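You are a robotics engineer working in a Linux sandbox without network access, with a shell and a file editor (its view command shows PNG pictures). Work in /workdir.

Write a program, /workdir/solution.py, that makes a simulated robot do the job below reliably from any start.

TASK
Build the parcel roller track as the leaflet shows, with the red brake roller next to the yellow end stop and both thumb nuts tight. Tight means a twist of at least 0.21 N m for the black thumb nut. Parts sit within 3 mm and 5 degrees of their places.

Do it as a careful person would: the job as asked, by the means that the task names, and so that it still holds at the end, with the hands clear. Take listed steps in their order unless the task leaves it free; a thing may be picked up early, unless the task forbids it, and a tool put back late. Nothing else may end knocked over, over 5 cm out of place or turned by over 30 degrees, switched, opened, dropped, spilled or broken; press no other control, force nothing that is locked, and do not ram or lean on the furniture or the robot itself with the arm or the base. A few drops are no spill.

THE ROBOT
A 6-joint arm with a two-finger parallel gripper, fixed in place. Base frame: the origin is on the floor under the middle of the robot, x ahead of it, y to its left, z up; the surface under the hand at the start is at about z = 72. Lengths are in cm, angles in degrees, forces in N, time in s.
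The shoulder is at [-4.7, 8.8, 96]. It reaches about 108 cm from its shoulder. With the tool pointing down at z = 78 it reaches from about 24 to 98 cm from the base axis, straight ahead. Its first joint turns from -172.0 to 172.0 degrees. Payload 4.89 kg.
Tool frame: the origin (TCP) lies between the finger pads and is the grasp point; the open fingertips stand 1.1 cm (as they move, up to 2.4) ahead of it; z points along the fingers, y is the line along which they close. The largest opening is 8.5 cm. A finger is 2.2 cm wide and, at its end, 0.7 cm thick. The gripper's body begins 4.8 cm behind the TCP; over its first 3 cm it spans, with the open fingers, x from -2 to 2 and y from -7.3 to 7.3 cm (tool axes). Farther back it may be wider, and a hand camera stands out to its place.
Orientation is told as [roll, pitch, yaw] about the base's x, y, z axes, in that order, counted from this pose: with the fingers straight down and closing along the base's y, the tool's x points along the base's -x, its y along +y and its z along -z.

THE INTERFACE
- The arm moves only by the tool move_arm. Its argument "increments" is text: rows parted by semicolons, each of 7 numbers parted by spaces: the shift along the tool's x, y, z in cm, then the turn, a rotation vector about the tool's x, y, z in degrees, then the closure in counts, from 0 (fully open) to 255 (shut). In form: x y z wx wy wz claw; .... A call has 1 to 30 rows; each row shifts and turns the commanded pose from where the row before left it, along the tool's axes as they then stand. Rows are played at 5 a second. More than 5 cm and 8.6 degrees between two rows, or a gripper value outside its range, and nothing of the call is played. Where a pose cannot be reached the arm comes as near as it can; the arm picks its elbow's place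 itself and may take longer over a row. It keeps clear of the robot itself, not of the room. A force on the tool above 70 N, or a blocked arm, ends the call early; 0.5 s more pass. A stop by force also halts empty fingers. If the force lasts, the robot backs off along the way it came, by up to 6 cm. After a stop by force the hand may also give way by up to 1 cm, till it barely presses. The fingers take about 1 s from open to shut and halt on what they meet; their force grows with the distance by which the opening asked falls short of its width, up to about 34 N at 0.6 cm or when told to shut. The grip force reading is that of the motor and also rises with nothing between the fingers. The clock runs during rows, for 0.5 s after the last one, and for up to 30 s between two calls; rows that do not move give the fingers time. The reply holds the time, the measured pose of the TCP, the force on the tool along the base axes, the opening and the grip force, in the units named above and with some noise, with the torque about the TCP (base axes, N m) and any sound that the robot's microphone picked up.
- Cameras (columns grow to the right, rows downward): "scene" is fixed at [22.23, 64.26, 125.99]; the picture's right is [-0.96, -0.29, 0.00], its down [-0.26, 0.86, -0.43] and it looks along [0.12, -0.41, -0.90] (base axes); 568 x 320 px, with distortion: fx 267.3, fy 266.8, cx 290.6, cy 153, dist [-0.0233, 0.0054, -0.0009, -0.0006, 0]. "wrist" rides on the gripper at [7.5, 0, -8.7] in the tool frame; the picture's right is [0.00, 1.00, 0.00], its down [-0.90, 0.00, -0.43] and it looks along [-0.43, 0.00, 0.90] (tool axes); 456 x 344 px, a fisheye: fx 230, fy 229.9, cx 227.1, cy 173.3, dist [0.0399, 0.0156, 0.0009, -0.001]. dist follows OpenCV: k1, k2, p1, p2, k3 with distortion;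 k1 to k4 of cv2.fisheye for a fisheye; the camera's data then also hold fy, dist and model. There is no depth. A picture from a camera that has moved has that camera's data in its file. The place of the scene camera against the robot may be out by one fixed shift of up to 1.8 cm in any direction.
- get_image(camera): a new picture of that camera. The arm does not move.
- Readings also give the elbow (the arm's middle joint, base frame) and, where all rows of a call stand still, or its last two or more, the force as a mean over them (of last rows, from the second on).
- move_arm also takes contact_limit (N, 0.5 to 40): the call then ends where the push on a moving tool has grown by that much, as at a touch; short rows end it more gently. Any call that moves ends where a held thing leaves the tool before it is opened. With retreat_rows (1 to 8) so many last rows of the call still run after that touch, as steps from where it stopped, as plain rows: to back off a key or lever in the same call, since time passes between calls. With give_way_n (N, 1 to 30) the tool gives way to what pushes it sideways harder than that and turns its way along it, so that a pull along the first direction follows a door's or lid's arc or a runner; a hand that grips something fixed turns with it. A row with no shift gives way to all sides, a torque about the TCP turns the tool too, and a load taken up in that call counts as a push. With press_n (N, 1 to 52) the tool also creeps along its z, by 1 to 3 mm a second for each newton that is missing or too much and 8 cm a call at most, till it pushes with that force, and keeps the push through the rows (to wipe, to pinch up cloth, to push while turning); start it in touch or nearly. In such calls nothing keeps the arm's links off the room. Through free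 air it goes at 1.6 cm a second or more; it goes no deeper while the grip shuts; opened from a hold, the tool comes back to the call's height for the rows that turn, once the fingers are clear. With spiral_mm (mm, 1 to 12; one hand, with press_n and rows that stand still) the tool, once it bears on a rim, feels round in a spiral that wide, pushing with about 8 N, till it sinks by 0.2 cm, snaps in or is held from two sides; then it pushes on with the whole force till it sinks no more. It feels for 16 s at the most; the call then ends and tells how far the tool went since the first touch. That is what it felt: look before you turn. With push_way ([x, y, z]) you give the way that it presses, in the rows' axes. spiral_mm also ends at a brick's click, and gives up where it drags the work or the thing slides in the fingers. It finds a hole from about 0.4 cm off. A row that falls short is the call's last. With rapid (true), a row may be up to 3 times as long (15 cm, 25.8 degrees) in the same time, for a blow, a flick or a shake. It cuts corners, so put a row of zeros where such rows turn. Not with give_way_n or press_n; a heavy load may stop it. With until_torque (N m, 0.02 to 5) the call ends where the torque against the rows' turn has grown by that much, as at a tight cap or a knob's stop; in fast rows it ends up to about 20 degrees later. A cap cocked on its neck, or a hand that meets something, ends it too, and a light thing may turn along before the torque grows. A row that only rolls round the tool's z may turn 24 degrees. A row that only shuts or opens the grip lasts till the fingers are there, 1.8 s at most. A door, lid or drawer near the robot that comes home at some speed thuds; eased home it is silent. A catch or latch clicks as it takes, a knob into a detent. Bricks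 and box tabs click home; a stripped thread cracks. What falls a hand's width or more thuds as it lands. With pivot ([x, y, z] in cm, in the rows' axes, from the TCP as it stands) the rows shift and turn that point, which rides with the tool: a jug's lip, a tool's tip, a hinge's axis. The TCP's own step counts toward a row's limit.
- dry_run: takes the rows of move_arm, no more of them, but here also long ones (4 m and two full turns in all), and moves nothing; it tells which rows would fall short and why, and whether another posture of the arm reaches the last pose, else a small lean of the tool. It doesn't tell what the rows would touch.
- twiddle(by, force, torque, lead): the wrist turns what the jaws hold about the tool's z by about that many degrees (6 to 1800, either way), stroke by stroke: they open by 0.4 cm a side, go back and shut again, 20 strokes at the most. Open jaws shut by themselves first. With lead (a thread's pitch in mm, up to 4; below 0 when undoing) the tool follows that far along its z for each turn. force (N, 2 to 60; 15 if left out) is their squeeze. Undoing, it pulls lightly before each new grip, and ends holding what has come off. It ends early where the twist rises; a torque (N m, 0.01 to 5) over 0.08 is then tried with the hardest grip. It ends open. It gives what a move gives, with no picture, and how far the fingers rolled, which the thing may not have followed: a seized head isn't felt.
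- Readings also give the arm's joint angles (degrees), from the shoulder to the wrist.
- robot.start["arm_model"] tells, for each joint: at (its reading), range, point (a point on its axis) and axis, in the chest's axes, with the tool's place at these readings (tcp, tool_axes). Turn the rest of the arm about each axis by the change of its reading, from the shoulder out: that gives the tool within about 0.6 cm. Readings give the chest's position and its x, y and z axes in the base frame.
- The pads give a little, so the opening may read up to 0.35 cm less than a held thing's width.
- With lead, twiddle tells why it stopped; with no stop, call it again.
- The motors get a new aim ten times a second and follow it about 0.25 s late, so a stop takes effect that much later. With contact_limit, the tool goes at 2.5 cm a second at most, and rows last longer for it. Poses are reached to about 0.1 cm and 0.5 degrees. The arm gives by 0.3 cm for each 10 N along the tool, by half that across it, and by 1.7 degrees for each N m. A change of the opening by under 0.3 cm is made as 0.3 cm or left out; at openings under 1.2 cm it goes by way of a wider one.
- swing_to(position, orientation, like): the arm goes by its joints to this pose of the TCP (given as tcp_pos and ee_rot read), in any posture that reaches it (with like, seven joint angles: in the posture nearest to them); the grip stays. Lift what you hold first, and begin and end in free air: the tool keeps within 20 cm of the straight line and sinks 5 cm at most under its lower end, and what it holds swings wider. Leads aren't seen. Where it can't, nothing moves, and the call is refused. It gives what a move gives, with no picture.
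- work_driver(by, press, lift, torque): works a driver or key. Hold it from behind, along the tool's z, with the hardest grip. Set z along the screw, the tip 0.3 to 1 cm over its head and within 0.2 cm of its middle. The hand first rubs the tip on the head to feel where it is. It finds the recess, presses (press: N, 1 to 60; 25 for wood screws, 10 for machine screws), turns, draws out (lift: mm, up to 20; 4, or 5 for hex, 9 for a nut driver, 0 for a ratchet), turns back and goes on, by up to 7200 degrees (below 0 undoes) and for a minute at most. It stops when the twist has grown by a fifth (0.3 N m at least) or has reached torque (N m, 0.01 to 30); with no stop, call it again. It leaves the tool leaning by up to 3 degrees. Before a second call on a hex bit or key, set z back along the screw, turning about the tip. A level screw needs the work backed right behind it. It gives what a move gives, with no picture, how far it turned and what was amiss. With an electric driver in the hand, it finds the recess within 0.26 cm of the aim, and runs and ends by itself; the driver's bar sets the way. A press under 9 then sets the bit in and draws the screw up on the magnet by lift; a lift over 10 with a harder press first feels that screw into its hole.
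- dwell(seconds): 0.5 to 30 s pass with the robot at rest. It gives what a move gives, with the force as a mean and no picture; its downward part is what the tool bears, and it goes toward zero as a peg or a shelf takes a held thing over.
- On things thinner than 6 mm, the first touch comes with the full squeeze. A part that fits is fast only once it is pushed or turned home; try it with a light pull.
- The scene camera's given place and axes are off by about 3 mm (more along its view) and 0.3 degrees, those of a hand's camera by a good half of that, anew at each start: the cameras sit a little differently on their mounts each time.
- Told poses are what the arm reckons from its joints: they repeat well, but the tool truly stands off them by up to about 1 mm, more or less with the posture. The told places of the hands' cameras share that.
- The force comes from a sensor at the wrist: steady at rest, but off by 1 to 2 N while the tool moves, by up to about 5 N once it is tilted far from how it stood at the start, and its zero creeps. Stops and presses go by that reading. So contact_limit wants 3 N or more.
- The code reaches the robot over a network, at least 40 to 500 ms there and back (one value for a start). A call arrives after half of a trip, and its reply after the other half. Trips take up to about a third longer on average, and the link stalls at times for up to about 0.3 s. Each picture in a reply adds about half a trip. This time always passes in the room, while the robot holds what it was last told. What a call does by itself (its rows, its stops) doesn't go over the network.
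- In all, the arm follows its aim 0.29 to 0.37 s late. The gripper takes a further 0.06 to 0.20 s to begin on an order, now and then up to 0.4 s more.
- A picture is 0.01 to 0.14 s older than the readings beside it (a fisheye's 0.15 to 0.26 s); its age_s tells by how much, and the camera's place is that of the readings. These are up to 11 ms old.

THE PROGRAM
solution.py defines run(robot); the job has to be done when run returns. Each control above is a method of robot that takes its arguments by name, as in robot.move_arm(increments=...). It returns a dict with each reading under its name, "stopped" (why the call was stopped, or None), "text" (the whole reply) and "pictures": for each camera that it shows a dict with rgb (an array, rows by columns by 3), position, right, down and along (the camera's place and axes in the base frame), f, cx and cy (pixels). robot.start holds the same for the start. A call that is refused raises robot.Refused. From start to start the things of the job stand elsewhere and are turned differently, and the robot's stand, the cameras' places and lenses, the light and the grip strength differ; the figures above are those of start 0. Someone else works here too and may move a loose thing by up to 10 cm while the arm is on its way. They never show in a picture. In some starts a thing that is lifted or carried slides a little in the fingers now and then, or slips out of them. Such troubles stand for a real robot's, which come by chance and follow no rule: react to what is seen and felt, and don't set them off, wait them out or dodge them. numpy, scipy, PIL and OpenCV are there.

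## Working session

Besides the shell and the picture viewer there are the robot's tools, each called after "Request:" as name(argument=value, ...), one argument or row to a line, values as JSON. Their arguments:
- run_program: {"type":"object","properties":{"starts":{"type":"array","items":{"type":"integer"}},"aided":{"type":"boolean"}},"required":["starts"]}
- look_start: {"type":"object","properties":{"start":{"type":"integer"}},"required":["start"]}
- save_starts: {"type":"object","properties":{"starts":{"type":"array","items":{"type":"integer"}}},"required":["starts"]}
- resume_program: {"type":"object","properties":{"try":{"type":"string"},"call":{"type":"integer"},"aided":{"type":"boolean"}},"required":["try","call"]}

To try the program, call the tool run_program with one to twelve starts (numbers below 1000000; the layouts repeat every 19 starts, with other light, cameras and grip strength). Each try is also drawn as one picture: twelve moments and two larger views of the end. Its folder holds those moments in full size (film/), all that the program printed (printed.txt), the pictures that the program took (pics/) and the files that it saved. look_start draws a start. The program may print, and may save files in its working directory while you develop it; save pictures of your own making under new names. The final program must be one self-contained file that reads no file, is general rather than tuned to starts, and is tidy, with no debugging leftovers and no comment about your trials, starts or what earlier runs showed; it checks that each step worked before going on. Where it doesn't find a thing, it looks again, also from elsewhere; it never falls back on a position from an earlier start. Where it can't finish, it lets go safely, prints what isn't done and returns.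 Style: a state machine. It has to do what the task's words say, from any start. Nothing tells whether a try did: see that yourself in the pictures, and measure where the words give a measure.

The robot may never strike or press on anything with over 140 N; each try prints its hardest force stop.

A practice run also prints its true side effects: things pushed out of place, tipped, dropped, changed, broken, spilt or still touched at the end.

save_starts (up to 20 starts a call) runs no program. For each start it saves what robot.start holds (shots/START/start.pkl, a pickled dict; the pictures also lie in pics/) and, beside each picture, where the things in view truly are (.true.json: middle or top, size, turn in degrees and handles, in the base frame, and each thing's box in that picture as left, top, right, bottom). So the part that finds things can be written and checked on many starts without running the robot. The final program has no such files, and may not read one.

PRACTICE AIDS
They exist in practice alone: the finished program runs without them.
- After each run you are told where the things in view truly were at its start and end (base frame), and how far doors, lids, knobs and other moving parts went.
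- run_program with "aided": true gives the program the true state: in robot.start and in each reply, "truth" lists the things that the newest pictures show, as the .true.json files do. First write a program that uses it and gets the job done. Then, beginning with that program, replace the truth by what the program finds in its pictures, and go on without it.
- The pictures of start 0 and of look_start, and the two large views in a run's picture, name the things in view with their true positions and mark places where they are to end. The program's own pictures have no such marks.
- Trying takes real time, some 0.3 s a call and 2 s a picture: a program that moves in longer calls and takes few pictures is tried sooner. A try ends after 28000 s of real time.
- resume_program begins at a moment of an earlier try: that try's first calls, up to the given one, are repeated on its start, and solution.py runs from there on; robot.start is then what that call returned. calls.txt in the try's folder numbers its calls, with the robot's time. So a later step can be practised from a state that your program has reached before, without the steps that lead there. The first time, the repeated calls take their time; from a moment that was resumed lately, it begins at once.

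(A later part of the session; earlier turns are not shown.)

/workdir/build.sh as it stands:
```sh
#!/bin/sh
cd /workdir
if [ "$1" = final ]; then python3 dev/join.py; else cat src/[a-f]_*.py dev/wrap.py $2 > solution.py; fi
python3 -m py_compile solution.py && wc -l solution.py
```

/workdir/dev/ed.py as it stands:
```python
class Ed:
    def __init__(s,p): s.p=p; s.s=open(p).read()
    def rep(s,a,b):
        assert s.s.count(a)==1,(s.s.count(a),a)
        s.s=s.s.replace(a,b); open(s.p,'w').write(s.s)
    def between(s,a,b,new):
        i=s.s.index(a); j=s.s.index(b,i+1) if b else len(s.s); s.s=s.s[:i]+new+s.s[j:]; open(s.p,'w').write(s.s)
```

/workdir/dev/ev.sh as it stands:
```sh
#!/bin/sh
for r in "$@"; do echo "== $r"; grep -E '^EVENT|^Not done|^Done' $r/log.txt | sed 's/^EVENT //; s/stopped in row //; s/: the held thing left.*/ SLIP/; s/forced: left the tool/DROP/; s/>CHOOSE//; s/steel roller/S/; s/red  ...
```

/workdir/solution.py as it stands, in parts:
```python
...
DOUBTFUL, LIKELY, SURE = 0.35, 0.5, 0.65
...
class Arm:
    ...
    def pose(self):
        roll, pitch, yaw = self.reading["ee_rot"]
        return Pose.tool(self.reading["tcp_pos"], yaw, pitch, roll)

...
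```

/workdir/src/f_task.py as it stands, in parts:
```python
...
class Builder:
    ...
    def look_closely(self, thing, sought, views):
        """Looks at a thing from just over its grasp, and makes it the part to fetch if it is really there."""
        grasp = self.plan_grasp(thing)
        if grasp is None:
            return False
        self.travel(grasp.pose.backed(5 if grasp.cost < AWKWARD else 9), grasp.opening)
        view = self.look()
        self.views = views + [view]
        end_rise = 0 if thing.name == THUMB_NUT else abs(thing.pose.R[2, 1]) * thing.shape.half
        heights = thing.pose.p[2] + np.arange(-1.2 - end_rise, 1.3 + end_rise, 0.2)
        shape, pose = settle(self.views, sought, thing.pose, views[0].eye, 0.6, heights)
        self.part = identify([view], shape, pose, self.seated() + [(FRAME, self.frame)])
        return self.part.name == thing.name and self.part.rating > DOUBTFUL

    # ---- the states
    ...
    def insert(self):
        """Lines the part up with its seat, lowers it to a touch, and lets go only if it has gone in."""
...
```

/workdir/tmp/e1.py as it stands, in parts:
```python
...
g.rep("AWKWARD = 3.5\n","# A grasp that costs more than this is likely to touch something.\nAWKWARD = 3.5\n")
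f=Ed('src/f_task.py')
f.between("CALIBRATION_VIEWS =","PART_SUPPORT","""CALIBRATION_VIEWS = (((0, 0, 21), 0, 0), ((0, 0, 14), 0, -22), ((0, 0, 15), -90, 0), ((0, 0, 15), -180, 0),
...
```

```bash
cd /workdir && sh dev/ev.sh runs/029* && grep -nE 'STATE|EVENT|grasp|close|FOUND|^      ' runs/029_start123/log.txt | awk '/FIND_PART thumb nut/{f=1} f' | cut -c1-130 | head -90
```

```text
== runs/029_start123
3 CARRY S DROP|2 CARRY R DROP|PICK>NUDGE R |NUDGE R |CARRY stop DROP|CARRY>TOPPLE_STOP stop |TOPPLE_STOP stop |CARRY nut DROP|5 unconf|FIND_PART nut |unconf|FIND_PART nut |6 unconf|FIND_PART nut |4 unconf|FIND_PART nut |5 unconf|FIND_PART nut |4 unconf|PICK>NUDGE nut |NUDGE nut |CHOOSE>GIVE_UP nut |Not done: 1 x nut to fit|
== runs/029_start126
3 CARRY S DROP|CARRY S 19 SLIP|FIND_PART S |2 CARRY R DROP|CARRY stop DROP|2 unconf|FIND_PART nut |CARRY nut DROP|CARRY>TOPPLE_NUT nut |TOPPLE_NUT nut |CARRY>TOPPLE_NUT nut |TOPPLE_NUT nut |Done|
== runs/029_start128
2 CARRY S DROP|2 CARRY R DROP|CARRY stop DROP|CARRY>TOPPLE_STOP stop |TOPPLE_STOP stop |CARRY nut DROP|CARRY>TOPPLE_NUT nut |TOPPLE_NUT nut |CARRY>TOPPLE_NUT nut |TOPPLE_NUT nut |CARRY>TOPPLE_NUT nut |TOPPLE_NUT nut |CARRY>TOPPLE_NUT nut |TOPPLE_NUT nut |CARRY>TOPPLE_NUT nut |TOPPLE_NUT nut |CARRY>TOPPLE_NUT nut |TOPPLE_NUT nut |Done|
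== runs/029_start129
3 CARRY S DROP|FIND_PART S |2 CARRY R DROP|CARRY stop DROP|CARRY nut DROP|no grip 0.40 4.59|PICK nut |CARRY>TOPPLE_NUT nut |TOPPLE_NUT nut |CARRY>TOPPLE_NUT nut |TOPPLE_NUT nut |CARRY>TOPPLE_NUT nut |TOPPLE_NUT nut |CARRY>TOPPLE_NUT nut |TOPPLE_NUT nut |CARRY>TOPPLE_NUT nut |TOPPLE_NUT nut |CARRY>TOPPLE_NUT nut |TOPPLE_NUT nut |Done|
532:STATE FIND_PART thumb nut (13.9, -5.0, 8.6)
539:  FOUND 
540:      thumb 0.93 [29.34 12.5   1.24] y6 t0 err[0. 0. 0.] tilt0 
541:      thumb 0.88 [30.25  4.56  1.29] y6 t1 err[0.1 0.  0.1] tilt0 
542:      thumb 0.50 [5.08 4.22 4.59] y-90 t38 err[-25.    2.5   3.4] tilt0 
543:      thumb 0.37 [ 37.58 -11.34   3.96] y-79 t46 err[  5.6 -16.6   2.7] tilt0 
544:      thumb 0.37 [34.24  0.21  0.4 ] y-88 t84 err[ 3.5 -4.7 -0.8] tilt0 
545:      thumb 0.35 [ 16.51 -14.26   0.98] y6 t0 err[-15.7 -17.2  -0.2] tilt0
546:  grasp (array([-0.  , -0.  ,  1.75]), array([-0.,  1., 39.]), 4.6, 0.0)
550:  close thumb 0.72 [30.21  4.5   1.36] y6 t1 err[ 0.  -0.   0.1] tilt0
551:STATE PICK thumb nut (13.9, -5.0, 8.6)
552:  grasp (array([0.  , 0.  , 1.75]), array([ 0.,  1., 39.]), 4.6, 0.0)
559:STATE CARRY thumb nut (13.9, -5.0, 8.6)
562:EVENT CARRY>CHOOSE thumb nut forced: left the tool
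563:STATE CHOOSE thumb nut (13.9, -5.0, 8.6)
564:STATE FIND_PART thumb nut (13.9, -5.0, 8.6)
571:  FOUND 
572:      thumb 0.90 [29.33 12.53  1.26] y6 t0 err[0. 0. 0.] tilt0 
573:      thumb 0.47 [ 5.4  -7.44  9.59] y89 t50 err[ -8.8 -11.7   7. ] tilt90 
574:      thumb 0.44 [ 2.82 -0.79  0.83] y89 t90 err[-10.6  -4.8  -1.8] tilt90 
575:      thumb 0.44 [2.9  4.01 0.93] y87 t90 err[-10.   -0.   -1.7] tilt90 
576:      thumb 0.40 [ 4.95 -6.66  4.41] y-69 t41 err[ -9.1 -10.8   1.8] tilt90 
577:      thumb 0.35 [-7.87 -6.04  3.95] y6 t2 err[-21.8  -8.8   1.3] tilt90
578:  grasp (array([ 0.  , -0.  ,  1.75]), array([ 0., -0., 44.]), 4.6, 0.0)
582:  close thumb 0.76 [29.32 12.42  1.37] y6 t0 err[ 0.  -0.1  0.1] tilt0
583:STATE PICK thumb nut (13.9, -5.0, 8.6)
584:  grasp (array([0.  , 0.  , 1.75]), array([ 0., -0., 44.]), 4.6, 0.0)
591:STATE CARRY thumb nut (13.9, -5.0, 8.6)
594:STATE INSERT thumb nut (13.9, -5.0, 8.6)
608:STATE CHECK thumb nut (13.9, -5.0, 8.6)
612:STATE CHOOSE thumb nut (13.9, -5.0, 8.6)
613:STATE TIGHTEN thumb nut (13.9, -5.0, 8.6)
614:STATE CHOOSE thumb nut (13.9, -5.0, 8.6)
615:STATE FIND_PART thumb nut (13.9, 5.0, 8.6)
621:  FOUND 
622:      thumb 0.38 [ 36.74 -11.25   5.34] y-79 t47 err[22.1 -8.7 -4. ] tilt0 
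623:      thumb 0.38 [33.94 -0.09 -0.07] y19 t49 err[20.4 -7.5 -2.7] tilt90
629:  FOUND 
630:      thumb 0.41 [ 47.48 -10.79   6.45] y-79 t45 err[32.8 -9.4 -2.9] tilt0 
631:      thumb 0.40 [56.81  4.75  5.93] y6 t1 err[43.7 -5.2  3.3] tilt90 
632:      thumb 0.37 [ 43.68 -15.31   8.24] y6 t1 err[ 28.5 -13.5  -1.1] tilt0 
633:      thumb 0.36 [54.55  1.46  8.34] y6 t178 err[41.2  2.  -1. ] tilt0
639:  FOUND 
640:      thumb 0.45 [-10.84  -6.78   4.28] y-89 t46 err[-24.7   1.   -5. ] tilt0 
641:      thumb 0.42 [ 5.85 -6.41  5.54] y-87 t87 err[-8.1 -0.5 -3.8] tilt0 
642:      thumb 0.36 [-4.71 -6.33  5.65] y-86 t95 err[-18.6   0.7  -3.7] tilt0
648:  FOUND 
649:      thumb 0.62 [51.63 29.38  0.84] y6 t180 err[41.3 19.8 -1.8] tilt90 
650:      thumb 0.40 [34.2  -0.34  0.1 ] y41 t86 err[20.6 -7.8 -2.5] tilt90 
651:      thumb 0.36 [4.96 6.03 4.49] y-89 t41 err[-7.7  1.8  1.9] tilt90
652:  grasp None
653:EVENT unconfirmed thumb 0.76 [29.32 12.42  1.37] y6 t0 err[17.2  5.4 -1.3] tilt90
659:  FOUND 
660:      thumb 0.49 [47.06 29.83  1.34] y26 t94 err[36.8 20.8 -1.3] tilt90 
661:      thumb 0.45 [46.91 27.76  3.12] y6 t175 err[36.4 18.7  0.5] tilt90 
662:      thumb 0.44 [60.52  9.83  3.05] y6 t0 err[47.9 -0.6  0.4] tilt90 
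663:      thumb 0.41 [59.23 11.91  4.98] y6 t1 err[46.9  1.6  2.4] tilt90 
664:      thumb 0.38 [62.53 11.4   1.03] y6 t176 err[50.1  0.8 -1.6] tilt90 
665:      thumb 0.37 [54.28  9.91  7.45] y6 t0 err[41.7  0.2  4.8] tilt90 
666:      thumb 0.36 [58.69 10.89  1.64] y6 t176 err[46.2  0.7 -1. ] tilt90 
667:      thumb 0.36 [59.91  5.4   3.03] y6 t173 err[46.8 -4.9  0.4] tilt90
668:  grasp None
669:EVENT unconfirmed thumb 0.76 [29.32 12.42  1.37] y6 t0 err[17.2  5.4 -1.3] tilt90
670:  grasp None
671:EVENT unconfirmed thumb 0.76 [29.32 12.42  1.37] y6 t0 err[17.2  5.4 -1.3] tilt90
672:  grasp None
673:EVENT unconfirmed thumb 0.76 [29.32 12.42  1.37] y6 t0 err[17.2  5.4 -1.3] tilt90
679:  FOUND 
680:      thumb 0.41 [-5.55  6.46  3.5 ] y-89 t47 err[-18.    3.4   0.9] tilt90 
681:      thumb 0.39 [ 0.79 30.56  7.81] y6 t171 err[-9.1 26.6  5.2] tilt90 
682:      thumb 0.38 [-5.58  2.59  3.39] y-90 t49 err[-18.4  -0.5   0.8] tilt90
688:  FOUND 
689:      thumb 0.35 [ 37.45 -14.97   7.8 ] y-17 t85 err[ 22.5 -12.4  -1.5] tilt0 
690:      thumb 0.35 [ 35.88 -16.3    9.23] y5 t87 err[ 20.8 -13.6  -0.1] tilt0
696:  FOUND 
697:      thumb 0.38 [ 62.38 -14.62   4.78] y6 t0 err[ 47.3 -14.8  -4.6] tilt0
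703:  FOUND 
704:      thumb 0.43 [-8.74 -8.49  8.48] y6 t177 err[-22.7  -1.   -0.8] tilt0 
705:      thumb 0.41 [-3.58 -6.88  5.46] y76 t94 err[-17.4   0.1  -3.9] tilt0 
706:      thumb 0.36 [-13.94 -19.59   1.9 ] y-16 t91 err[-29.1 -11.4  -7.4] tilt0
712:  FOUND 
713:      thumb 0.42 [-9.44 -6.26 10.87] y82 t89 err[-23.2   1.4   1.5] tilt0 
714:      thumb 0.41 [-5.09 -6.38 10.42] y90 t92 err[-18.9   0.8   1.1] tilt0 
715:      thumb 0.39 [ 0.46 -6.28  4.93] y-75 t40 err[-13.4   0.3  -4.4] tilt0 
716:      thumb 0.37 [-3.85 -6.25  1.09] y-79 t47 err[-17.6   0.8  -8.2] tilt0 
717:      thumb 0.36 [1.15 5.72 2.16] y76 t47 err[-11.4   2.   -0.5] tilt90
723:  FOUND 
724:      thumb 0.45 [-4.25  7.12  2.09] y-78 t93 err[-16.7   4.   -0.5] tilt90 
725:      thumb 0.38 [-9.83  0.28  2.16] y-90 t94 err[-23.   -2.2  -0.5] tilt90 
726:      thumb 0.37 [-10.74   6.46   3.94] y88 t88 err[-23.2   4.    1.3] tilt90
```

View /workdir/runs/029_start123/film.png

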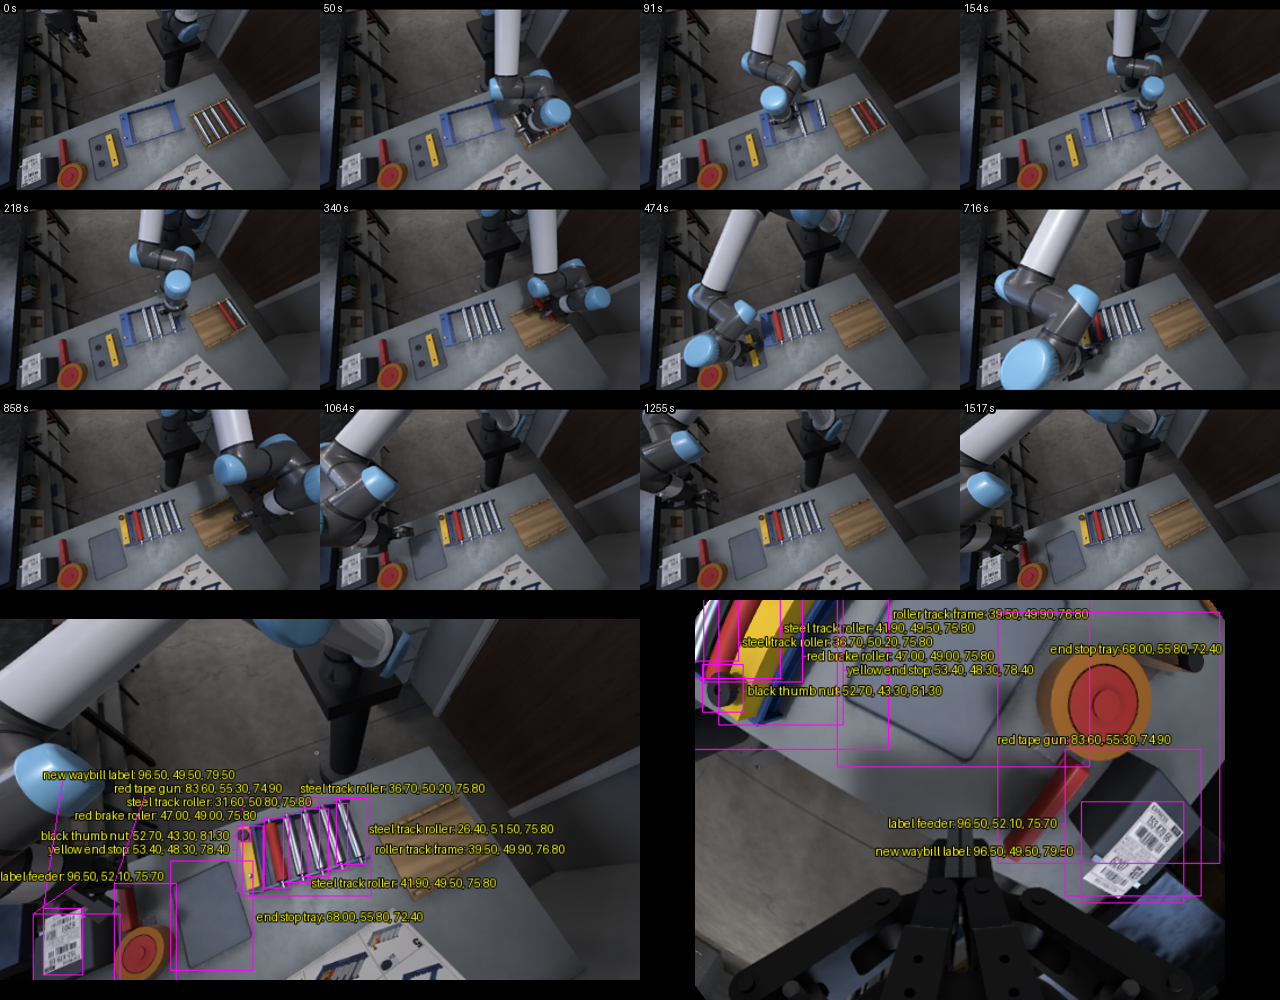

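```bash
cd /workdir && grep -n -B16 -A16 'STATE NUDGE thumb' runs/029_start123/log.txt | cut -c1-190; grep -hE '^  close ' runs/02[7-9]*/log.txt runs/02[2-6]*/log.txt | awk '{n=$2; r=($3=="s"||$3=="b")?$4:$3; if (r<0.56) print}' | cut -c1-110 | sort | head -60
```

```text
1152-  track 0.23 0.89 [39.58 49.92 71.97] -6.35
1153-  FOUND 
1154-      thumb 0.63 [50.98 28.85  1.18] y6 t178 err[40.6 19.5 -1.4] tilt90 
1155-      thumb 0.63 [48.42 26.89  3.25] y6 t177 err[37.9 17.8  0.6] tilt90 
1156-      thumb 0.47 [4.95 5.87 4.56] y-89 t40 err[-7.7  1.7  1.9] tilt90 
1157-      thumb 0.43 [34.03 -0.57  0.18] y39 t91 err[20.5 -7.9 -2.4] tilt90
1158-  grasp None
1159-EVENT unconfirmed thumb 0.31 [ 3.408e+01 -5.900e-01 -3.000e-02] y34 t85 err[20.6 -7.9 -2.7] tilt90
1160-  grasp (array([0.  , 0.  , 1.55]), array([  0.,   0., -57.]), 4.6, np.float64(5.3))
1161-   [521] move t=1498.9 [73.35, 45.53, 86.89] [0.0, 0.2, -57.3] F[-0.8, -0.3, -1.1] T[0.02, -0.12, -0.02] w4.64  
1162-   [522] move t=1502.0 [73.27, 45.59, 82.68] [0.0, 0.2, -57.1] F[-0.48, -0.72, -1.04] T[0.13, -0.06, -0.03] w4.64 {'contact_limit': 12} 
1163-   [523] pic FIND_PART thumb nut
1164-  close thumb 0.40 [34.05 -0.54  0.09] y39 t90 err[20.6 -7.9 -2.5] tilt90
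1165-STATE PICK thumb nut (13.9, 5.0, 8.6)
1166-  grasp (array([0.  , 0.  , 1.55]), array([  0.,   0., -57.]), 4.6, np.float64(6.1))
1167-EVENT PICK>NUDGE thumb nut 
1168:STATE NUDGE thumb nut (13.9, 5.0, 8.6)
1169-   [524] move t=1506.5 [72.87, 45.33, 77.23] [0.1, 0.2, -57.1] F[-0.14, -0.02, -1.31] T[0.01, 0.0, -0.01] w0.0 {'contact_limit': 12} 
1170-   [525] move t=1509.0 [72.88, 45.32, 75.32] [0.0, 0.2, -57.1] F[0.1, -0.1, 0.4] T[0.02, -0.02, -0.01] w0.0 {'contact_limit': 5} ["stopped in row 9: the force on the tool changed by as 
1171-   [526] move t=1512.5 [74.82, 46.55, 75.31] [0.4, 0.1, -57.1] F[0.68, 1.5, 5.15] T[-0.04, -0.23, -0.01] w0.0 {'press_n': 6} 
1172-   [527] move t=1514.5 [74.7, 46.49, 78.86] [0.0, 0.2, -57.5] F[-1.08, -0.1, -1.48] T[0.02, -0.16, -0.03] w0.0  
1173-EVENT NUDGE>CHOOSE thumb nut 
1174-STATE CHOOSE thumb nut (13.9, 5.0, 8.6)
1175-EVENT CHOOSE>GIVE_UP thumb nut 
1176-   [528] move t=1517.2 [74.68, 46.5, 91.97] [0.0, 0.2, -57.5] F[-0.87, 0.27, -1.4] T[-0.06, -0.09, -0.04] w0.0  
1177-Not done: 1 x thumb nut to fit
  close TIPPED 0.43 [17.32 -0.02  1.79] y0 t2 err[ 0.5 -0.1 -0.1] tilt21
  close TIPPED 0.49 [17.27 -0.    1.77] y4 t3 err[ 0.5 -0.  -0.1] tilt21
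  close end s 0.51 [17.03 -0.08  1.84] y5 t21 err[ 0.  -0.1 -0.1] tilt21
  close red b 0.44 [-36.93   0.45   4.61] y-1 t13 err[-0.   0.1  0.2] tilt39
  close red b 0.46 [-18.57  -0.02   1.24] y-3 t3 err[-0.  -0.  -0.3] tilt4
  close red b 0.48 [-16.67   0.16   1.36] y-1 t2 err[-0.   0.  -0.2] tilt73
  close red b 0.49 [-16.5   -0.05   1.61] y-0 t0 err[ 0.   0.  -0.1] tilt72
  close red b 0.50 [-16.53  -0.07   1.61] y-0 t0 err[ 0.  -0.  -0.1] tilt71
  close red b 0.50 [-17.31  -2.93   1.59] y-5 t0 err[ 0.1  0.1 -0. ] tilt174
  close red b 0.52 [-16.56  -0.07   1.62] y-0 t0 err[ 0.1 -0.  -0.1] tilt72
  close red b 0.52 [-16.58   0.02   1.66] y-1 t0 err[ 0.  -0.1 -0. ] tilt47
  close red b 0.53 [-1.657e+01  1.000e-02  1.640e+00] y-1 t0 err[ 0.1 -0.  -0.1] tilt68
  close red b 0.53 [-16.6   -0.08   1.63] y-1 t0 err[ 0.  -0.1  0. ] tilt74
  close red b 0.53 [-16.63  -0.12   1.61] y-2 t0 err[ 0.1 -0.   0. ] tilt55
  close red b 0.54 [-16.49  -0.07   1.6 ] y-0 t0 err[ 0.  -0.  -0.1] tilt72
  close red b 0.54 [-16.55   0.2    1.64] y-0 t0 err[ 0.1 -0.   0.1] tilt72
  close red b 0.55 [-16.55   0.06   1.66] y1 t0 err[0.1 0.  0. ] tilt72
  close steel 0.42 [-29.67  -4.34   2.57] y-1 t2 err[ 0.1  0.  -0.3] tilt0
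  close steel 0.45 [-44.88   2.47   3.55] y-6 t1 err[-0.4 -0.3  0.7] tilt36
  close steel 0.46 [-27.59   1.56   2.59] y-5 t1 err[ 0.   0.1 -0.2] tilt0
  close steel 0.52 [-44.81  -4.31   2.85] y-6 t0 
  close steel 0.54 [-28.66  -0.53   2.9 ] y-4 t0 
  close steel 0.55 [-24.49  -0.22   4.32] y-0 t13 err[-0.   0.1  0. ] tilt14
  close thumb 0.36 [-1.01 29.27  6.41] y-4 t0 err[-18.9  27.3   4.9] tilt143
  close thumb 0.39 [25.86 -2.32  1.85] y-0 t91 err[-0.   0.4 -0.1] tilt90
  close thumb 0.40 [34.05 -0.54  0.09] y39 t90 err[20.6 -7.9 -2.5] tilt90
  close thumb 0.41 [25.84 -2.37  1.9 ] y0 t91 err[ 0.1  0.4 -0.1] tilt90
  close thumb 0.45 [23.22  8.01  1.58] y-77 t34 err[0.1 0.1 0.1] tilt35
  close thumb 0.48 [23.3   7.94  1.65] y-79 t32 err[ 0.  -0.   0.1] tilt32
  close thumb 0.49 [22.76 -7.98  1.88] y5 t89 err[-0.  0. -0.] tilt90
  close thumb 0.49 [23.24  8.14  1.61] y-78 t31 err[0.1 0.1 0.1] tilt32
  close thumb 0.50 [23.31  7.93  1.62] y-78 t31 err[ 0.  -0.   0.1] tilt31
  close thumb 0.51 [19.8  -3.77  0.86] y6 t178 err[0.1 0.  0. ] tilt180
  close thumb 0.51 [22.74  7.53  2.37] y-1 t90 err[0. 0. 0.] tilt90
  close thumb 0.53 [28.5   0.83  1.87] y1 t92 err[-0.1  0.5 -0.1] tilt90
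  close thumb 0.54 [23.63  7.34  1.56] y-58 t34 err[0.1 0.  0. ] tilt37
  close thumb 0.54 [26.07 -2.95  1.9 ] y0 t89 err[ 0.  -0.1 -0.1] tilt90
```

```bash
cd /workdir && python3 - <<'E'
import sys; sys.path.insert(0,'dev')
from ed import Ed
e=Ed('src/f_task.py')
e.rep("""        return self.part.name == thing.name and self.part.rating > DOUBTFUL
""","""        above_bench = pose.p[2] > self.bench_z + shape.lowest - 0.5
        return self.part.name == thing.name and self.part.rating > DOUBTFUL and above_bench
""")
E
grep -n "lowest" src/c_fit.py; ./build.sh final && awk 'length>120' solution.py | wc -l; grep -nE "open\(|pickle|truth|print\(" solution.py; python3 -m pyflakes solution.py 2>&1 | head; cp solution.py final_v23.py
```

```text
81:    half, waist, girth, lowest, highest, search_widths = ROLLER_HALF, 7.4, 2.95, 1.6, 7.8, (2.2, 1.6, 1.0)
108:    half, waist, girth, lowest, highest, search_widths = STOP_HALF[1], 6.0, 2.75, 1.4, 11.5, (2.0, 1.2)
152:    half, girth, lowest, highest, search_widths = NUT_RADIUS, 1.9, 0.8, 10.5, (1.0, 0.6)
1660 solution.py
0
1172:    def reopen(self, seat):
1554:            self.reopen(self.seat)
1580:            self.reopen(self.seat)
1637:                self.reopen(seat)
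1648:        print("Not done:", ", ".join(f"{count} x {task}" for task, count in left.items()) or "the last inspection")
1656:            print("Done: the track is built and both thumb nuts are tight.")
python3.13: No module named pyflakes
```

Request:
run_program(
  starts=[316,317,318,319,320,321],
)

```text
start 316: the program ran to its end; ended at 776 s after 241 calls; force stops 0; side effects: none; picture: runs/030_start316/film.png
truly, at the start (base frame, cm): roller track frame middle [39.7, 68.0, 76.8], turned 6.0 degrees; steel track roller middle [-6.3, 76.7, 74.8], turned -2.0 degrees; steel track roller middle [4.9, 76.4, 74.8], turned -2.0 degrees; steel track roller middle [10.5, 76.3, 74.8], turned -2.0 degrees; steel track roller middle [16.1, 76.1, 74.8], turned -2.0 degrees; red brake roller middle [-0.7, 76.6, 74.8], turned -2.0 degrees; yellow end stop middle [63.0, 65.0, 73.8], turned 0.0 degrees; black thumb nut middle [70.0, 61.0, 73.2], turned -90.0 degrees; black thumb nut middle [70.0, 69.0, 73.2], turned -90.0 degrees
truly, at the end (base frame, cm): roller track frame middle [39.7, 68.0, 76.8], turned 6.0 degrees; steel track roller middle [26.5, 66.6, 75.8], turned 6.0 degrees; steel track roller middle [31.7, 67.1, 75.8], turned 6.0 degrees; steel track roller middle [36.9, 67.7, 75.8], turned 6.0 degrees; steel track roller middle [42.1, 68.3, 75.8], turned 6.0 degrees; red brake roller middle [47.2, 68.8, 75.8], turned 6.0 degrees; yellow end stop middle [53.5, 69.4, 78.4], turned 6.0 degrees; black thumb nut middle [53.0, 74.4, 80.6], turned -55.0 degrees; black thumb nut middle [54.0, 64.5, 80.6], turned -57.0 degrees; roller track leaflet middle [49.8, 95.0, 85.3], turned 8.0 degrees; roller cradle middle [4.9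, 76.4, 73.8], turned -2.0 degrees; end stop tray middle [66.5, 65.0, 72.4], turned 0.0 degrees
Done: the track is built and both thumb nuts are tight.

start 317: the program ran to its end; ended at 691 s after 220 calls; force stops 0; side effects: none; picture: runs/030_start317/film.png
truly, at the start (base frame, cm): roller track frame middle [72.7, 31.7, 76.8], turned -52.0 degrees; steel track roller middle [37.7, 60.0, 74.8], turned -43.0 degrees; steel track roller middle [45.8, 52.3, 74.8], turned -43.0 degrees; steel track roller middle [49.9, 48.5, 74.8], turned -43.0 degrees; steel track roller middle [54.0, 44.6, 74.8], turned -43.0 degrees; red brake roller middle [41.8, 56.2, 74.8], turned -43.0 degrees; yellow end stop middle [89.0, 13.9, 73.8], turned -49.0 degrees
truly, at the end (base frame, cm): roller track frame middle [72.7, 31.7, 76.8], turned -52.0 degrees; steel track roller middle [64.7, 42.3, 75.8], turned -52.0 degrees; steel track roller middle [67.7, 38.1, 75.8], turned -52.0 degrees; steel track roller middle [71.0, 34.0, 75.8], turned -52.0 degrees; steel track roller middle [74.2, 29.9, 75.8], turned -52.0 degrees; red brake roller middle [77.3, 25.7, 75.8], turned -53.0 degrees; yellow end stop middle [81.2, 20.8, 78.4], turned -52.0 degrees; black thumb nut middle [77.2, 17.7, 80.6], turned -122.0 degrees; black thumb nut middle [85.1, 23.8, 80.6], turned -127.0 degrees; roller track leaflet middle [93.3, 49.3, 85.3], turned -51.0 degrees; roller cradle middle [45.8, 52.3, 73.8], turned -43.0 degrees; end stop tray middle [91.3, 11.3, 72.4], turned -49.0 degrees
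Done: the track is built and both thumb nuts are tight.

start 318: the program ran to its end; ended at 729 s after 220 calls; force stops 0; side effects: none; picture: runs/030_start318/film.png
truly, at the start (base frame, cm): roller track frame middle [38.7, 61.8, 76.8], turned 4.0 degrees; steel track roller middle [-6.6, 57.1, 74.8], turned 1.0 degrees; steel track roller middle [4.6, 57.2, 74.8], turned 1.0 degrees; steel track roller middle [10.2, 57.2, 74.8], turned 1.0 degrees; steel track roller middle [15.8, 57.3, 74.8], turned 1.0 degrees; red brake roller middle [-1.0, 57.1, 74.8], turned 1.0 degrees; yellow end stop middle [63.6, 62.5, 73.8], turned -1.0 degrees; black thumb nut middle [70.6, 58.5, 73.2], turned -91.0 degrees; black thumb nut middle [70.6, 66.5, 73.2], turned -91.0 degrees; roller cradle middle [4.6, 57.2, 73.8], turned 1.0 degrees
truly, at the end (base frame, cm): roller track frame middle [38.7, 61.8, 76.8], turned 4.0 degrees; steel track roller middle [25.5, 60.8, 75.8], turned 4.0 degrees; steel track roller middle [30.7, 61.3, 75.8], turned 4.0 degrees; steel track roller middle [35.9, 61.7, 75.8], turned 4.0 degrees; steel track roller middle [41.1, 62.0, 75.8], turned 4.0 degrees; red brake roller middle [46.3, 62.4, 75.8], turned 4.0 degrees; yellow end stop middle [52.5, 62.9, 78.4], turned 4.0 degrees; black thumb nut middle [52.9, 57.9, 80.6], turned -58.0 degrees; black thumb nut middle [52.2, 67.8, 80.6], turned -60.0 degrees; roller cradle middle [4.6, 57.2, 73.8], turned 1.0 degrees; roller track leaflet middle [46.8, 92.7, 85.3], turned 14.0 degrees; end stop tray middle [67.1, 62.5, 72.4], turned -1.0 degrees
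Done: the track is built and both thumb nuts are tight.

start 319: the program ran to its end; ended at 750 s after 228 calls; force stops 0; side effects: none; picture: runs/030_start319/film.png
truly, at the start (base frame, cm): roller track frame middle [35.7, 54.3, 76.8], turned 1.0 degrees; steel track roller middle [-10.9, 46.7, 74.8], turned 7.0 degrees; steel track roller middle [0.2, 48.1, 74.8], turned 7.0 degrees; steel track roller middle [5.8, 48.8, 74.8], turned 7.0 degrees; steel track roller middle [11.3, 49.5, 74.8], turned 7.0 degrees; red brake roller middle [-5.3, 47.4, 74.8], turned 7.0 degrees; yellow end stop middle [58.0, 50.0, 73.8], turned 0.0 degrees; black thumb nut middle [65.0, 46.0, 73.2], turned -90.0 degrees; black thumb nut middle [65.0, 54.0, 73.2], turned -90.0 degrees; roller cradle middle [0.2, 48.1, 73.8], turned 7.0 degrees
truly, at the end (base frame, cm): roller track frame middle [35.7, 54.3, 76.8], turned 1.0 degrees; steel track roller middle [22.5, 54.1, 75.8], turned 1.0 degrees; steel track roller middle [27.7, 54.2, 75.8], turned 1.0 degrees; steel track roller middle [32.9, 54.3, 75.8], turned 1.0 degrees; steel track roller middle [38.1, 54.4, 75.8], turned 1.0 degrees; red brake roller middle [43.3, 54.4, 75.8], turned 1.0 degrees; yellow end stop middle [49.6, 54.5, 78.4], turned 1.0 degrees; black thumb nut middle [49.5, 59.5, 80.6], turned -56.0 degrees; black thumb nut middle [49.7, 49.5, 80.6], turned -60.0 degrees; roller track leaflet middle [39.1, 81.0, 85.3], turned 8.0 degrees; roller cradle middle [0.3, 48.2, 73.8], turned 7.0 degrees; end stop tray middle [61.5, 50.0, 72.4], turned 0.0 degrees
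Done: the track is built and both thumb nuts are tight.

start 320: the program ran to its end; ended at 731 s after 238 calls; force stops 0; side effects: none; picture: runs/030_start320/film.png
truly, at the start (base frame, cm): roller track frame middle [43.6, 67.8, 76.8], turned -1.0 degrees; steel track roller middle [-1.3, 67.5, 74.8], turned 1.0 degrees; steel track roller middle [9.9, 67.7, 74.8], turned 1.0 degrees; steel track roller middle [15.5, 67.7, 74.8], turned 1.0 degrees; steel track roller middle [21.1, 67.8, 74.8], turned 1.0 degrees; red brake roller middle [4.3, 67.6, 74.8], turned 1.0 degrees; yellow end stop middle [66.5, 66.5, 73.8], turned 3.0 degrees; black thumb nut middle [73.7, 63.0, 73.2], turned -87.0 degrees; black thumb nut middle [73.2, 70.9, 73.2], turned -87.0 degrees; roller cradle middle [9.9, 67.7, 73.8], turned 1.0 degrees
truly, at the end (base frame, cm): roller track frame middle [43.6, 67.8, 76.8], turned -1.0 degrees; steel track roller middle [30.4, 68.0, 75.8], turned -1.0 degrees; steel track roller middle [35.6, 68.0, 75.8], turned -1.0 degrees; steel track roller middle [40.8, 67.7, 75.8], turned -1.0 degrees; steel track roller middle [46.0, 67.8, 75.8], turned -1.0 degrees; red brake roller middle [51.2, 67.7, 75.8], turned -1.0 degrees; yellow end stop middle [57.4, 67.4, 78.4], turned -1.0 degrees; black thumb nut middle [57.6, 72.5, 80.6], turned -62.0 degrees; black thumb nut middle [57.4, 62.5, 80.6], turned -62.0 degrees; roller track leaflet middle [53.7, 90.3, 85.3], turned 3.0 degrees; roller cradle middle [9.9, 67.7, 73.8], turned 1.0 degrees; end stop tray middle [70.0, 66.7, 72.4], turned 3.0 degrees; new brown carton left bottom flap middle [45.0, 72.5, 50.9], turned to 0.0 degrees (shut 90.0, open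 0.0); new brown carton front bottom flap middle [48.5, 72.1, 50.2], turned to 0.0 degrees (shut 90.0, open 0.0)
truly, parts that move: new brown carton left bottom flap turns from 90 (shut) to 0 (open) degrees: 0 at the start, 0 to 0 on the way, 0 at the end; new brown carton front bottom flap turns from 90 (shut) to 0 (open) degrees: 0 at the start, 0 to 0 on the way, 0 at the end; new brown carton back bottom flap turns from 90 (shut) to 0 (open) degrees: 0 at the start, 0 to 0 on the way, 0 at the end
Done: the track is built and both thumb nuts are tight.

start 321: the program ran to its end; ended at 698 s after 227 calls; force stops 0; side effects: none; picture: runs/030_start321/film.png
truly, at the start (base frame, cm): roller track frame middle [34.6, 51.9, 76.8], turned 5.0 degrees; steel track roller middle [-12.3, 58.8, 74.8], turned -1.0 degrees; steel track roller middle [-1.1, 58.6, 74.8], turned -1.0 degrees; steel track roller middle [4.5, 58.5, 74.8], turned -1.0 degrees; steel track roller middle [10.1, 58.4, 74.8], turned -1.0 degrees; red brake roller middle [-6.7, 58.7, 74.8], turned -1.0 degrees; yellow end stop middle [58.6, 53.7, 73.8], turned 1.0 degrees; black thumb nut middle [65.6, 49.9, 73.2], turned -89.0 degrees; black thumb nut middle [65.5, 57.9, 73.2], turned -89.0 degrees; roller cradle middle [-1.1, 58.6, 73.8], turned -1.0 degrees
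truly, at the end (base frame, cm): roller track frame middle [34.6, 51.9, 76.8], turned 5.0 degrees; steel track roller middle [21.4, 50.7, 75.8], turned 5.0 degrees; steel track roller middle [26.6, 51.4, 75.8], turned 5.0 degrees; steel track roller middle [31.8, 51.8, 75.8], turned 5.0 degrees; steel track roller middle [37.0, 52.2, 75.8], turned 5.0 degrees; red brake roller middle [42.1, 52.6, 75.8], turned 5.0 degrees; yellow end stop middle [48.5, 53.1, 78.4], turned 5.0 degrees; black thumb nut middle [48.8, 48.1, 80.6], turned -55.0 degrees; black thumb nut middle [48.0, 58.1, 80.6], turned -56.0 degrees; roller track leaflet middle [44.0, 82.2, 85.3], turned -16.0 degrees; roller cradle middle [-1.1, 58.6, 73.8], turned -1.0 degrees; end stop tray middle [62.1, 53.8, 72.4], turned 1.0 degrees
Done: the track is built and both thumb nuts are tight.
```

```bash
cd /workdir && cmp solution.py final_v23.py && ls runs/030_start316 && head -5 runs/030_start316/calls.txt | cut -c1-200 && grep -n twiddle runs/030_start316/calls.txt | cut -c1-260; for r in runs/030*; do echo $r $(grep -c twiddle $r/calls.txt) $(grep -ciE 'left the tool|thud|crack' $r/calls.txt); done
```

```text
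calls.txt
film
film.png
pics
printed.txt
solution.py
1 0.2 s get_image
2 0.6 s get_image
3 6.3 s move_arm
4 6.5 s get_image
5 9.7 s move_arm
195:195 459.2 s twiddle
196:196 523.0 s twiddle
197:197 549.0 s twiddle
230:230 671.3 s twiddle
231:231 734.9 s twiddle
232:232 760.4 s twiddle
runs/030_start316 6 0
runs/030_start317 6 0
runs/030_start318 6 0
runs/030_start319 6 0
runs/030_start320 6 0
runs/030_start321 6 0
```

View /workdir/runs/030_start316/film.png

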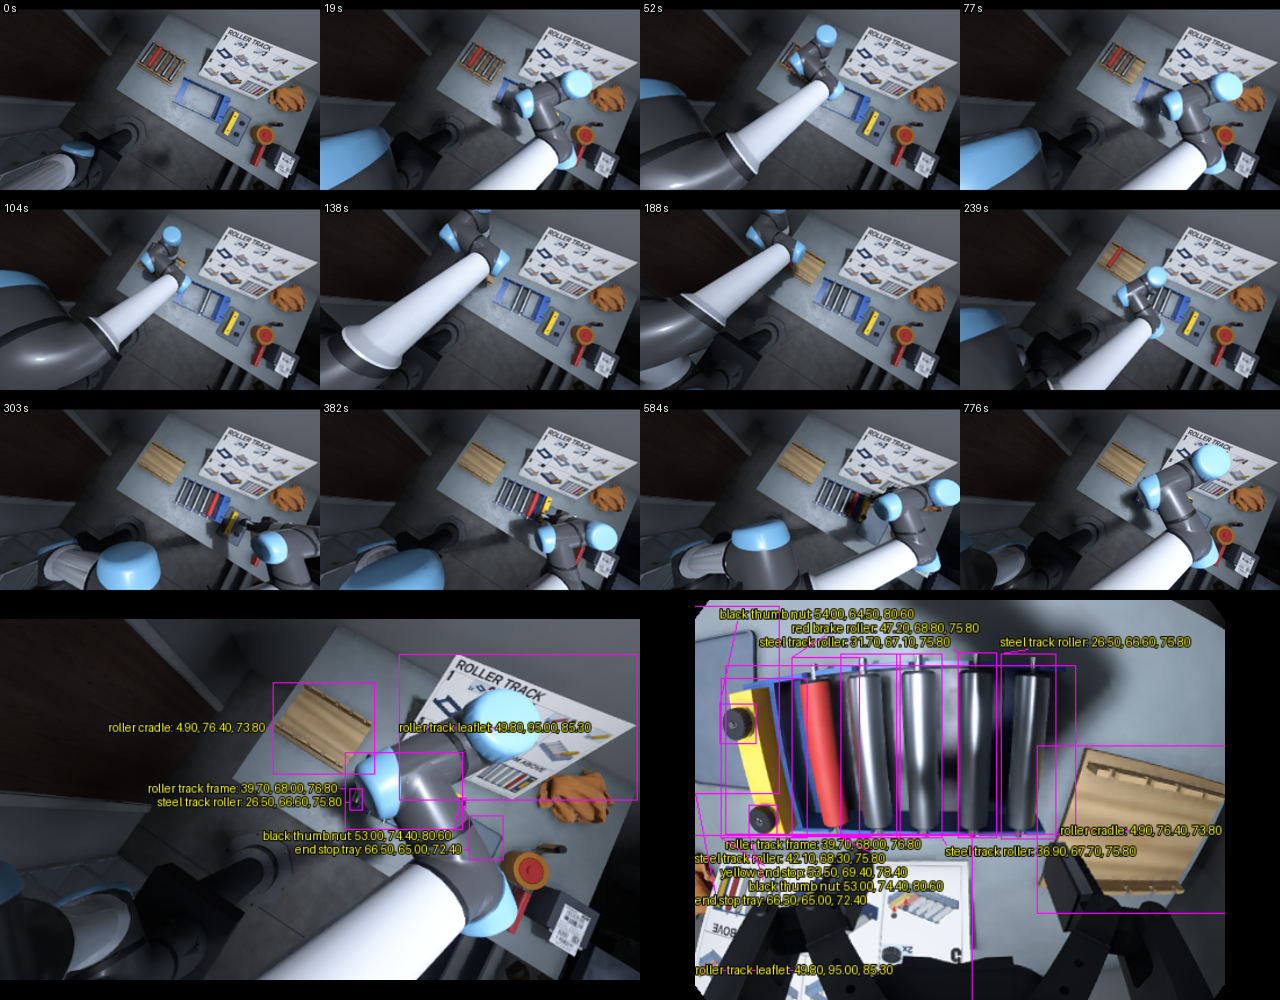

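Request:
run_program(
  starts=[322,323,324,325,326,327],
)

```text
start 322: the program ran to its end; ended at 734 s after 224 calls; force stops 0; side effects: none; picture: runs/031_start322/film.png
truly, at the start (base frame, cm): roller track frame middle [38.9, 55.6, 76.8], turned -8.0 degrees; steel track roller middle [-5.3, 56.7, 74.8], turned 2.0 degrees; steel track roller middle [5.9, 57.1, 74.8], turned 2.0 degrees; steel track roller middle [11.5, 57.3, 74.8], turned 2.0 degrees; steel track roller middle [17.1, 57.5, 74.8], turned 2.0 degrees; red brake roller middle [0.3, 56.9, 74.8], turned 2.0 degrees; yellow end stop middle [62.1, 61.7, 73.8], turned -1.0 degrees; black thumb nut middle [69.1, 57.6, 73.2], turned -91.0 degrees; black thumb nut middle [69.1, 65.6, 73.2], turned -91.0 degrees; roller cradle middle [5.9, 57.1, 73.8], turned 2.0 degrees
truly, at the end (base frame, cm): roller track frame middle [38.9, 55.6, 76.8], turned -8.0 degrees; steel track roller middle [25.8, 57.4, 75.8], turned -8.0 degrees; steel track roller middle [31.0, 56.9, 75.8], turned -8.0 degrees; steel track roller middle [36.1, 56.0, 75.8], turned -8.0 degrees; steel track roller middle [41.2, 55.3, 75.8], turned -8.0 degrees; red brake roller middle [46.4, 54.6, 75.8], turned -8.0 degrees; yellow end stop middle [52.6, 53.6, 78.4], turned -9.0 degrees; black thumb nut middle [51.9, 48.7, 80.6], turned -68.0 degrees; black thumb nut middle [53.3, 58.6, 80.6], turned -118.0 degrees; roller track leaflet middle [41.6, 86.6, 85.3], turned -3.0 degrees; roller cradle middle [5.9, 57.1, 73.8], turned 2.0 degrees; end stop tray middle [65.6, 61.6, 72.4], turned -1.0 degrees
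Done: the track is built and both thumb nuts are tight.

start 323: the program ran to its end; ended at 670 s after 219 calls; force stops 0; side effects: none; picture: runs/031_start323/film.png
truly, at the start (base frame, cm): roller track frame middle [43.8, 52.8, 76.8], turned -2.0 degrees; steel track roller middle [-2.5, 49.7, 74.8], turned 0.0 degrees; steel track roller middle [8.7, 49.8, 74.8], turned 0.0 degrees; steel track roller middle [14.3, 49.8, 74.8], turned 0.0 degrees; steel track roller middle [19.9, 49.8, 74.8], turned 0.0 degrees; red brake roller middle [3.1, 49.7, 74.8], turned 0.0 degrees; yellow end stop middle [66.7, 50.4, 73.8], turned -1.0 degrees; black thumb nut middle [73.6, 46.3, 73.2], turned -91.0 degrees; black thumb nut middle [73.8, 54.3, 73.2], turned -91.0 degrees; roller cradle middle [8.7, 49.8, 73.8], turned 0.0 degrees; roller track leaflet middle [55.4, 81.5, 85.3], turned -12.0 degrees
truly, at the end (base frame, cm): roller track frame middle [43.8, 52.8, 76.8], turned -2.0 degrees; steel track roller middle [30.6, 53.4, 75.8], turned -2.0 degrees; steel track roller middle [35.8, 53.1, 75.8], turned -2.0 degrees; steel track roller middle [41.0, 53.0, 75.8], turned -2.0 degrees; steel track roller middle [46.2, 52.8, 75.8], turned -2.0 degrees; red brake roller middle [51.4, 52.5, 75.8], turned -2.0 degrees; yellow end stop middle [57.7, 52.3, 78.4], turned -2.0 degrees; black thumb nut middle [57.9, 57.2, 80.6], turned -51.0 degrees; black thumb nut middle [57.5, 47.3, 80.6], turned -58.0 degrees; roller track leaflet middle [55.4, 81.5, 85.3], turned -12.0 degrees; roller cradle middle [8.8, 49.7, 73.8], turned 0.0 degrees; end stop tray middle [70.2, 50.4, 72.4], turned -1.0 degrees
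Done: the track is built and both thumb nuts are tight.

start 324: the program ran to its end; ended at 834 s after 221 calls; force stops 0; side effects: none; picture: runs/031_start324/film.png
truly, at the start (base frame, cm): roller track frame middle [60.2, 25.6, 76.8], turned -52.0 degrees; steel track roller middle [32.7, 63.0, 74.8], turned -49.0 degrees; steel track roller middle [40.0, 54.5, 74.8], turned -49.0 degrees; steel track roller middle [43.7, 50.3, 74.8], turned -49.0 degrees; steel track roller middle [47.3, 46.1, 74.8], turned -49.0 degrees; red brake roller middle [36.3, 58.8, 74.8], turned -49.0 degrees; yellow end stop middle [80.8, 13.1, 73.8], turned -44.0 degrees; black thumb nut middle [83.0, 5.3, 73.2], turned -134.0 degrees; black thumb nut middle [88.6, 11.0, 73.2], turned -134.0 degrees; roller cradle middle [40.0, 54.5, 73.8], turned -49.0 degrees
truly, at the end (base frame, cm): roller track frame middle [60.1, 25.6, 76.8], turned -52.0 degrees; steel track roller middle [52.1, 36.0, 75.8], turned -52.0 degrees; steel track roller middle [55.3, 32.0, 75.8], turned -52.0 degrees; steel track roller middle [58.5, 27.8, 75.8], turned -52.0 degrees; steel track roller middle [61.7, 23.7, 75.8], turned -52.0 degrees; red brake roller middle [64.8, 19.6, 75.8], turned -52.0 degrees; yellow end stop middle [68.7, 14.6, 78.4], turned -52.0 degrees; black thumb nut middle [64.7, 11.5, 80.6], turned -110.0 degrees; black thumb nut middle [72.6, 17.6, 80.6], turned -117.0 degrees; roller track leaflet middle [86.8, 45.5, 85.3], turned -59.0 degrees; roller cradle middle [40.0, 54.5, 73.8], turned -49.0 degrees; end stop tray middle [83.3, 10.6, 72.4], turned -44.0 degrees
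Done: the track is built and both thumb nuts are tight.

start 325: the program ran to its end; ended at 804 s after 236 calls; force stops 0; side effects: none; picture: runs/031_start325/film.png
truly, at the start (base frame, cm): roller track frame middle [45.8, 68.4, 76.8], turned 1.0 degrees; steel track roller middle [0.5, 64.2, 74.8], turned 11.0 degrees; steel track roller middle [11.5, 66.2, 74.8], turned 11.0 degrees; steel track roller middle [17.0, 67.2, 74.8], turned 11.0 degrees; steel track roller middle [22.5, 68.3, 74.8], turned 11.0 degrees; red brake roller middle [6.0, 65.2, 74.8], turned 11.0 degrees; yellow end stop middle [68.0, 65.0, 73.8], turned 0.0 degrees; black thumb nut middle [75.0, 61.0, 73.2], turned -90.0 degrees; black thumb nut middle [75.0, 69.0, 73.2], turned -90.0 degrees
truly, at the end (base frame, cm): roller track frame middle [45.8, 68.4, 76.8], turned 1.0 degrees; steel track roller middle [32.6, 68.4, 75.8], turned 1.0 degrees; steel track roller middle [37.8, 68.3, 75.8], turned 1.0 degrees; steel track roller middle [43.0, 68.5, 75.8], turned 1.0 degrees; steel track roller middle [48.2, 68.5, 75.8], turned 1.0 degrees; red brake roller middle [53.4, 68.6, 75.8], turned 1.0 degrees; yellow end stop middle [59.7, 68.7, 78.4], turned 1.0 degrees; black thumb nut middle [59.6, 73.6, 80.6], turned -60.0 degrees; black thumb nut middle [59.8, 63.6, 80.6], turned -61.0 degrees; roller track leaflet middle [46.2, 93.8, 85.3], turned -2.0 degrees; roller cradle middle [11.5, 66.2, 73.8], turned 11.0 degrees; end stop tray middle [71.5, 65.0, 72.4], turned 0.0 degrees
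Done: the track is built and both thumb nuts are tight.

start 326: the program ran to its end; ended at 875 s after 232 calls; force stops 0; side effects: none; picture: runs/031_start326/film.png
truly, at the start (base frame, cm): roller track frame middle [39.8, 69.1, 76.8], turned -4.0 degrees; steel track roller middle [-5.2, 67.6, 74.8], turned -10.0 degrees; steel track roller middle [5.9, 65.8, 74.8], turned -10.0 degrees; steel track roller middle [11.4, 64.8, 74.8], turned -10.0 degrees; steel track roller middle [16.9, 63.9, 74.8], turned -10.0 degrees; red brake roller middle [0.3, 66.7, 74.8], turned -10.0 degrees; yellow end stop middle [63.0, 63.3, 73.8], turned 1.0 degrees; black thumb nut middle [70.0, 59.4, 73.2], turned -89.0 degrees; black thumb nut middle [69.9, 67.4, 73.2], turned -89.0 degrees; roller cradle middle [5.9, 65.8, 73.8], turned -10.0 degrees
truly, at the end (base frame, cm): roller track frame middle [39.9, 69.1, 76.8], turned -4.0 degrees; steel track roller middle [26.7, 69.9, 75.8], turned -4.0 degrees; steel track roller middle [31.9, 69.6, 75.8], turned -4.0 degrees; steel track roller middle [37.1, 69.3, 75.8], turned -4.0 degrees; steel track roller middle [42.3, 69.1, 75.8], turned -4.0 degrees; red brake roller middle [47.5, 68.7, 75.8], turned -4.0 degrees; yellow end stop middle [53.8, 68.2, 78.4], turned -3.0 degrees; black thumb nut middle [54.0, 73.2, 80.6], turned -56.0 degrees; black thumb nut middle [53.4, 63.3, 80.6], turned -67.0 degrees; roller track leaflet middle [49.0, 92.6, 85.3], turned -5.0 degrees; roller cradle middle [5.9, 65.8, 73.8], turned -10.0 degrees; end stop tray middle [66.5, 63.3, 72.4], turned 1.0 degrees
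Done: the track is built and both thumb nuts are tight.

start 327: the program ran to its end; ended at 831 s after 234 calls; force stops 0; side effects: none; picture: runs/031_start327/film.png
truly, at the start (base frame, cm): roller track frame middle [65.0, 29.4, 76.8], turned -48.0 degrees; steel track roller middle [40.9, 68.2, 74.8], turned -49.0 degrees; steel track roller middle [48.3, 59.8, 74.8], turned -49.0 degrees; steel track roller middle [52.0, 55.6, 74.8], turned -49.0 degrees; steel track roller middle [55.7, 51.4, 74.8], turned -49.0 degrees; red brake roller middle [44.6, 64.0, 74.8], turned -49.0 degrees; yellow end stop middle [83.4, 15.6, 73.8], turned -45.0 degrees; black thumb nut middle [85.6, 7.8, 73.2], turned -135.0 degrees; black thumb nut middle [91.2, 13.4, 73.2], turned -135.0 degrees; roller cradle middle [48.3, 59.8, 73.8], turned -49.0 degrees
truly, at the end (base frame, cm): roller track frame middle [65.0, 29.4, 76.8], turned -47.0 degrees; steel track roller middle [56.0, 39.1, 75.8], turned -48.0 degrees; steel track roller middle [59.6, 35.3, 75.8], turned -48.0 degrees; steel track roller middle [63.1, 31.4, 75.8], turned -47.0 degrees; steel track roller middle [66.6, 27.6, 75.8], turned -47.0 degrees; red brake roller middle [70.1, 23.8, 75.8], turned -47.0 degrees; yellow end stop middle [74.4, 19.2, 78.4], turned -47.0 degrees; black thumb nut middle [70.7, 15.8, 80.6], turned -108.0 degrees; black thumb nut middle [78.0, 22.5, 80.6], turned -115.0 degrees; roller cradle middle [48.3, 59.8, 73.8], turned -49.0 degrees; end stop tray middle [85.9, 13.1, 72.4], turned -45.0 degrees; roller track leaflet middle [98.6, 43.4, 85.3], turned -42.0 degrees
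Done: the track is built and both thumb nuts are tight.
```

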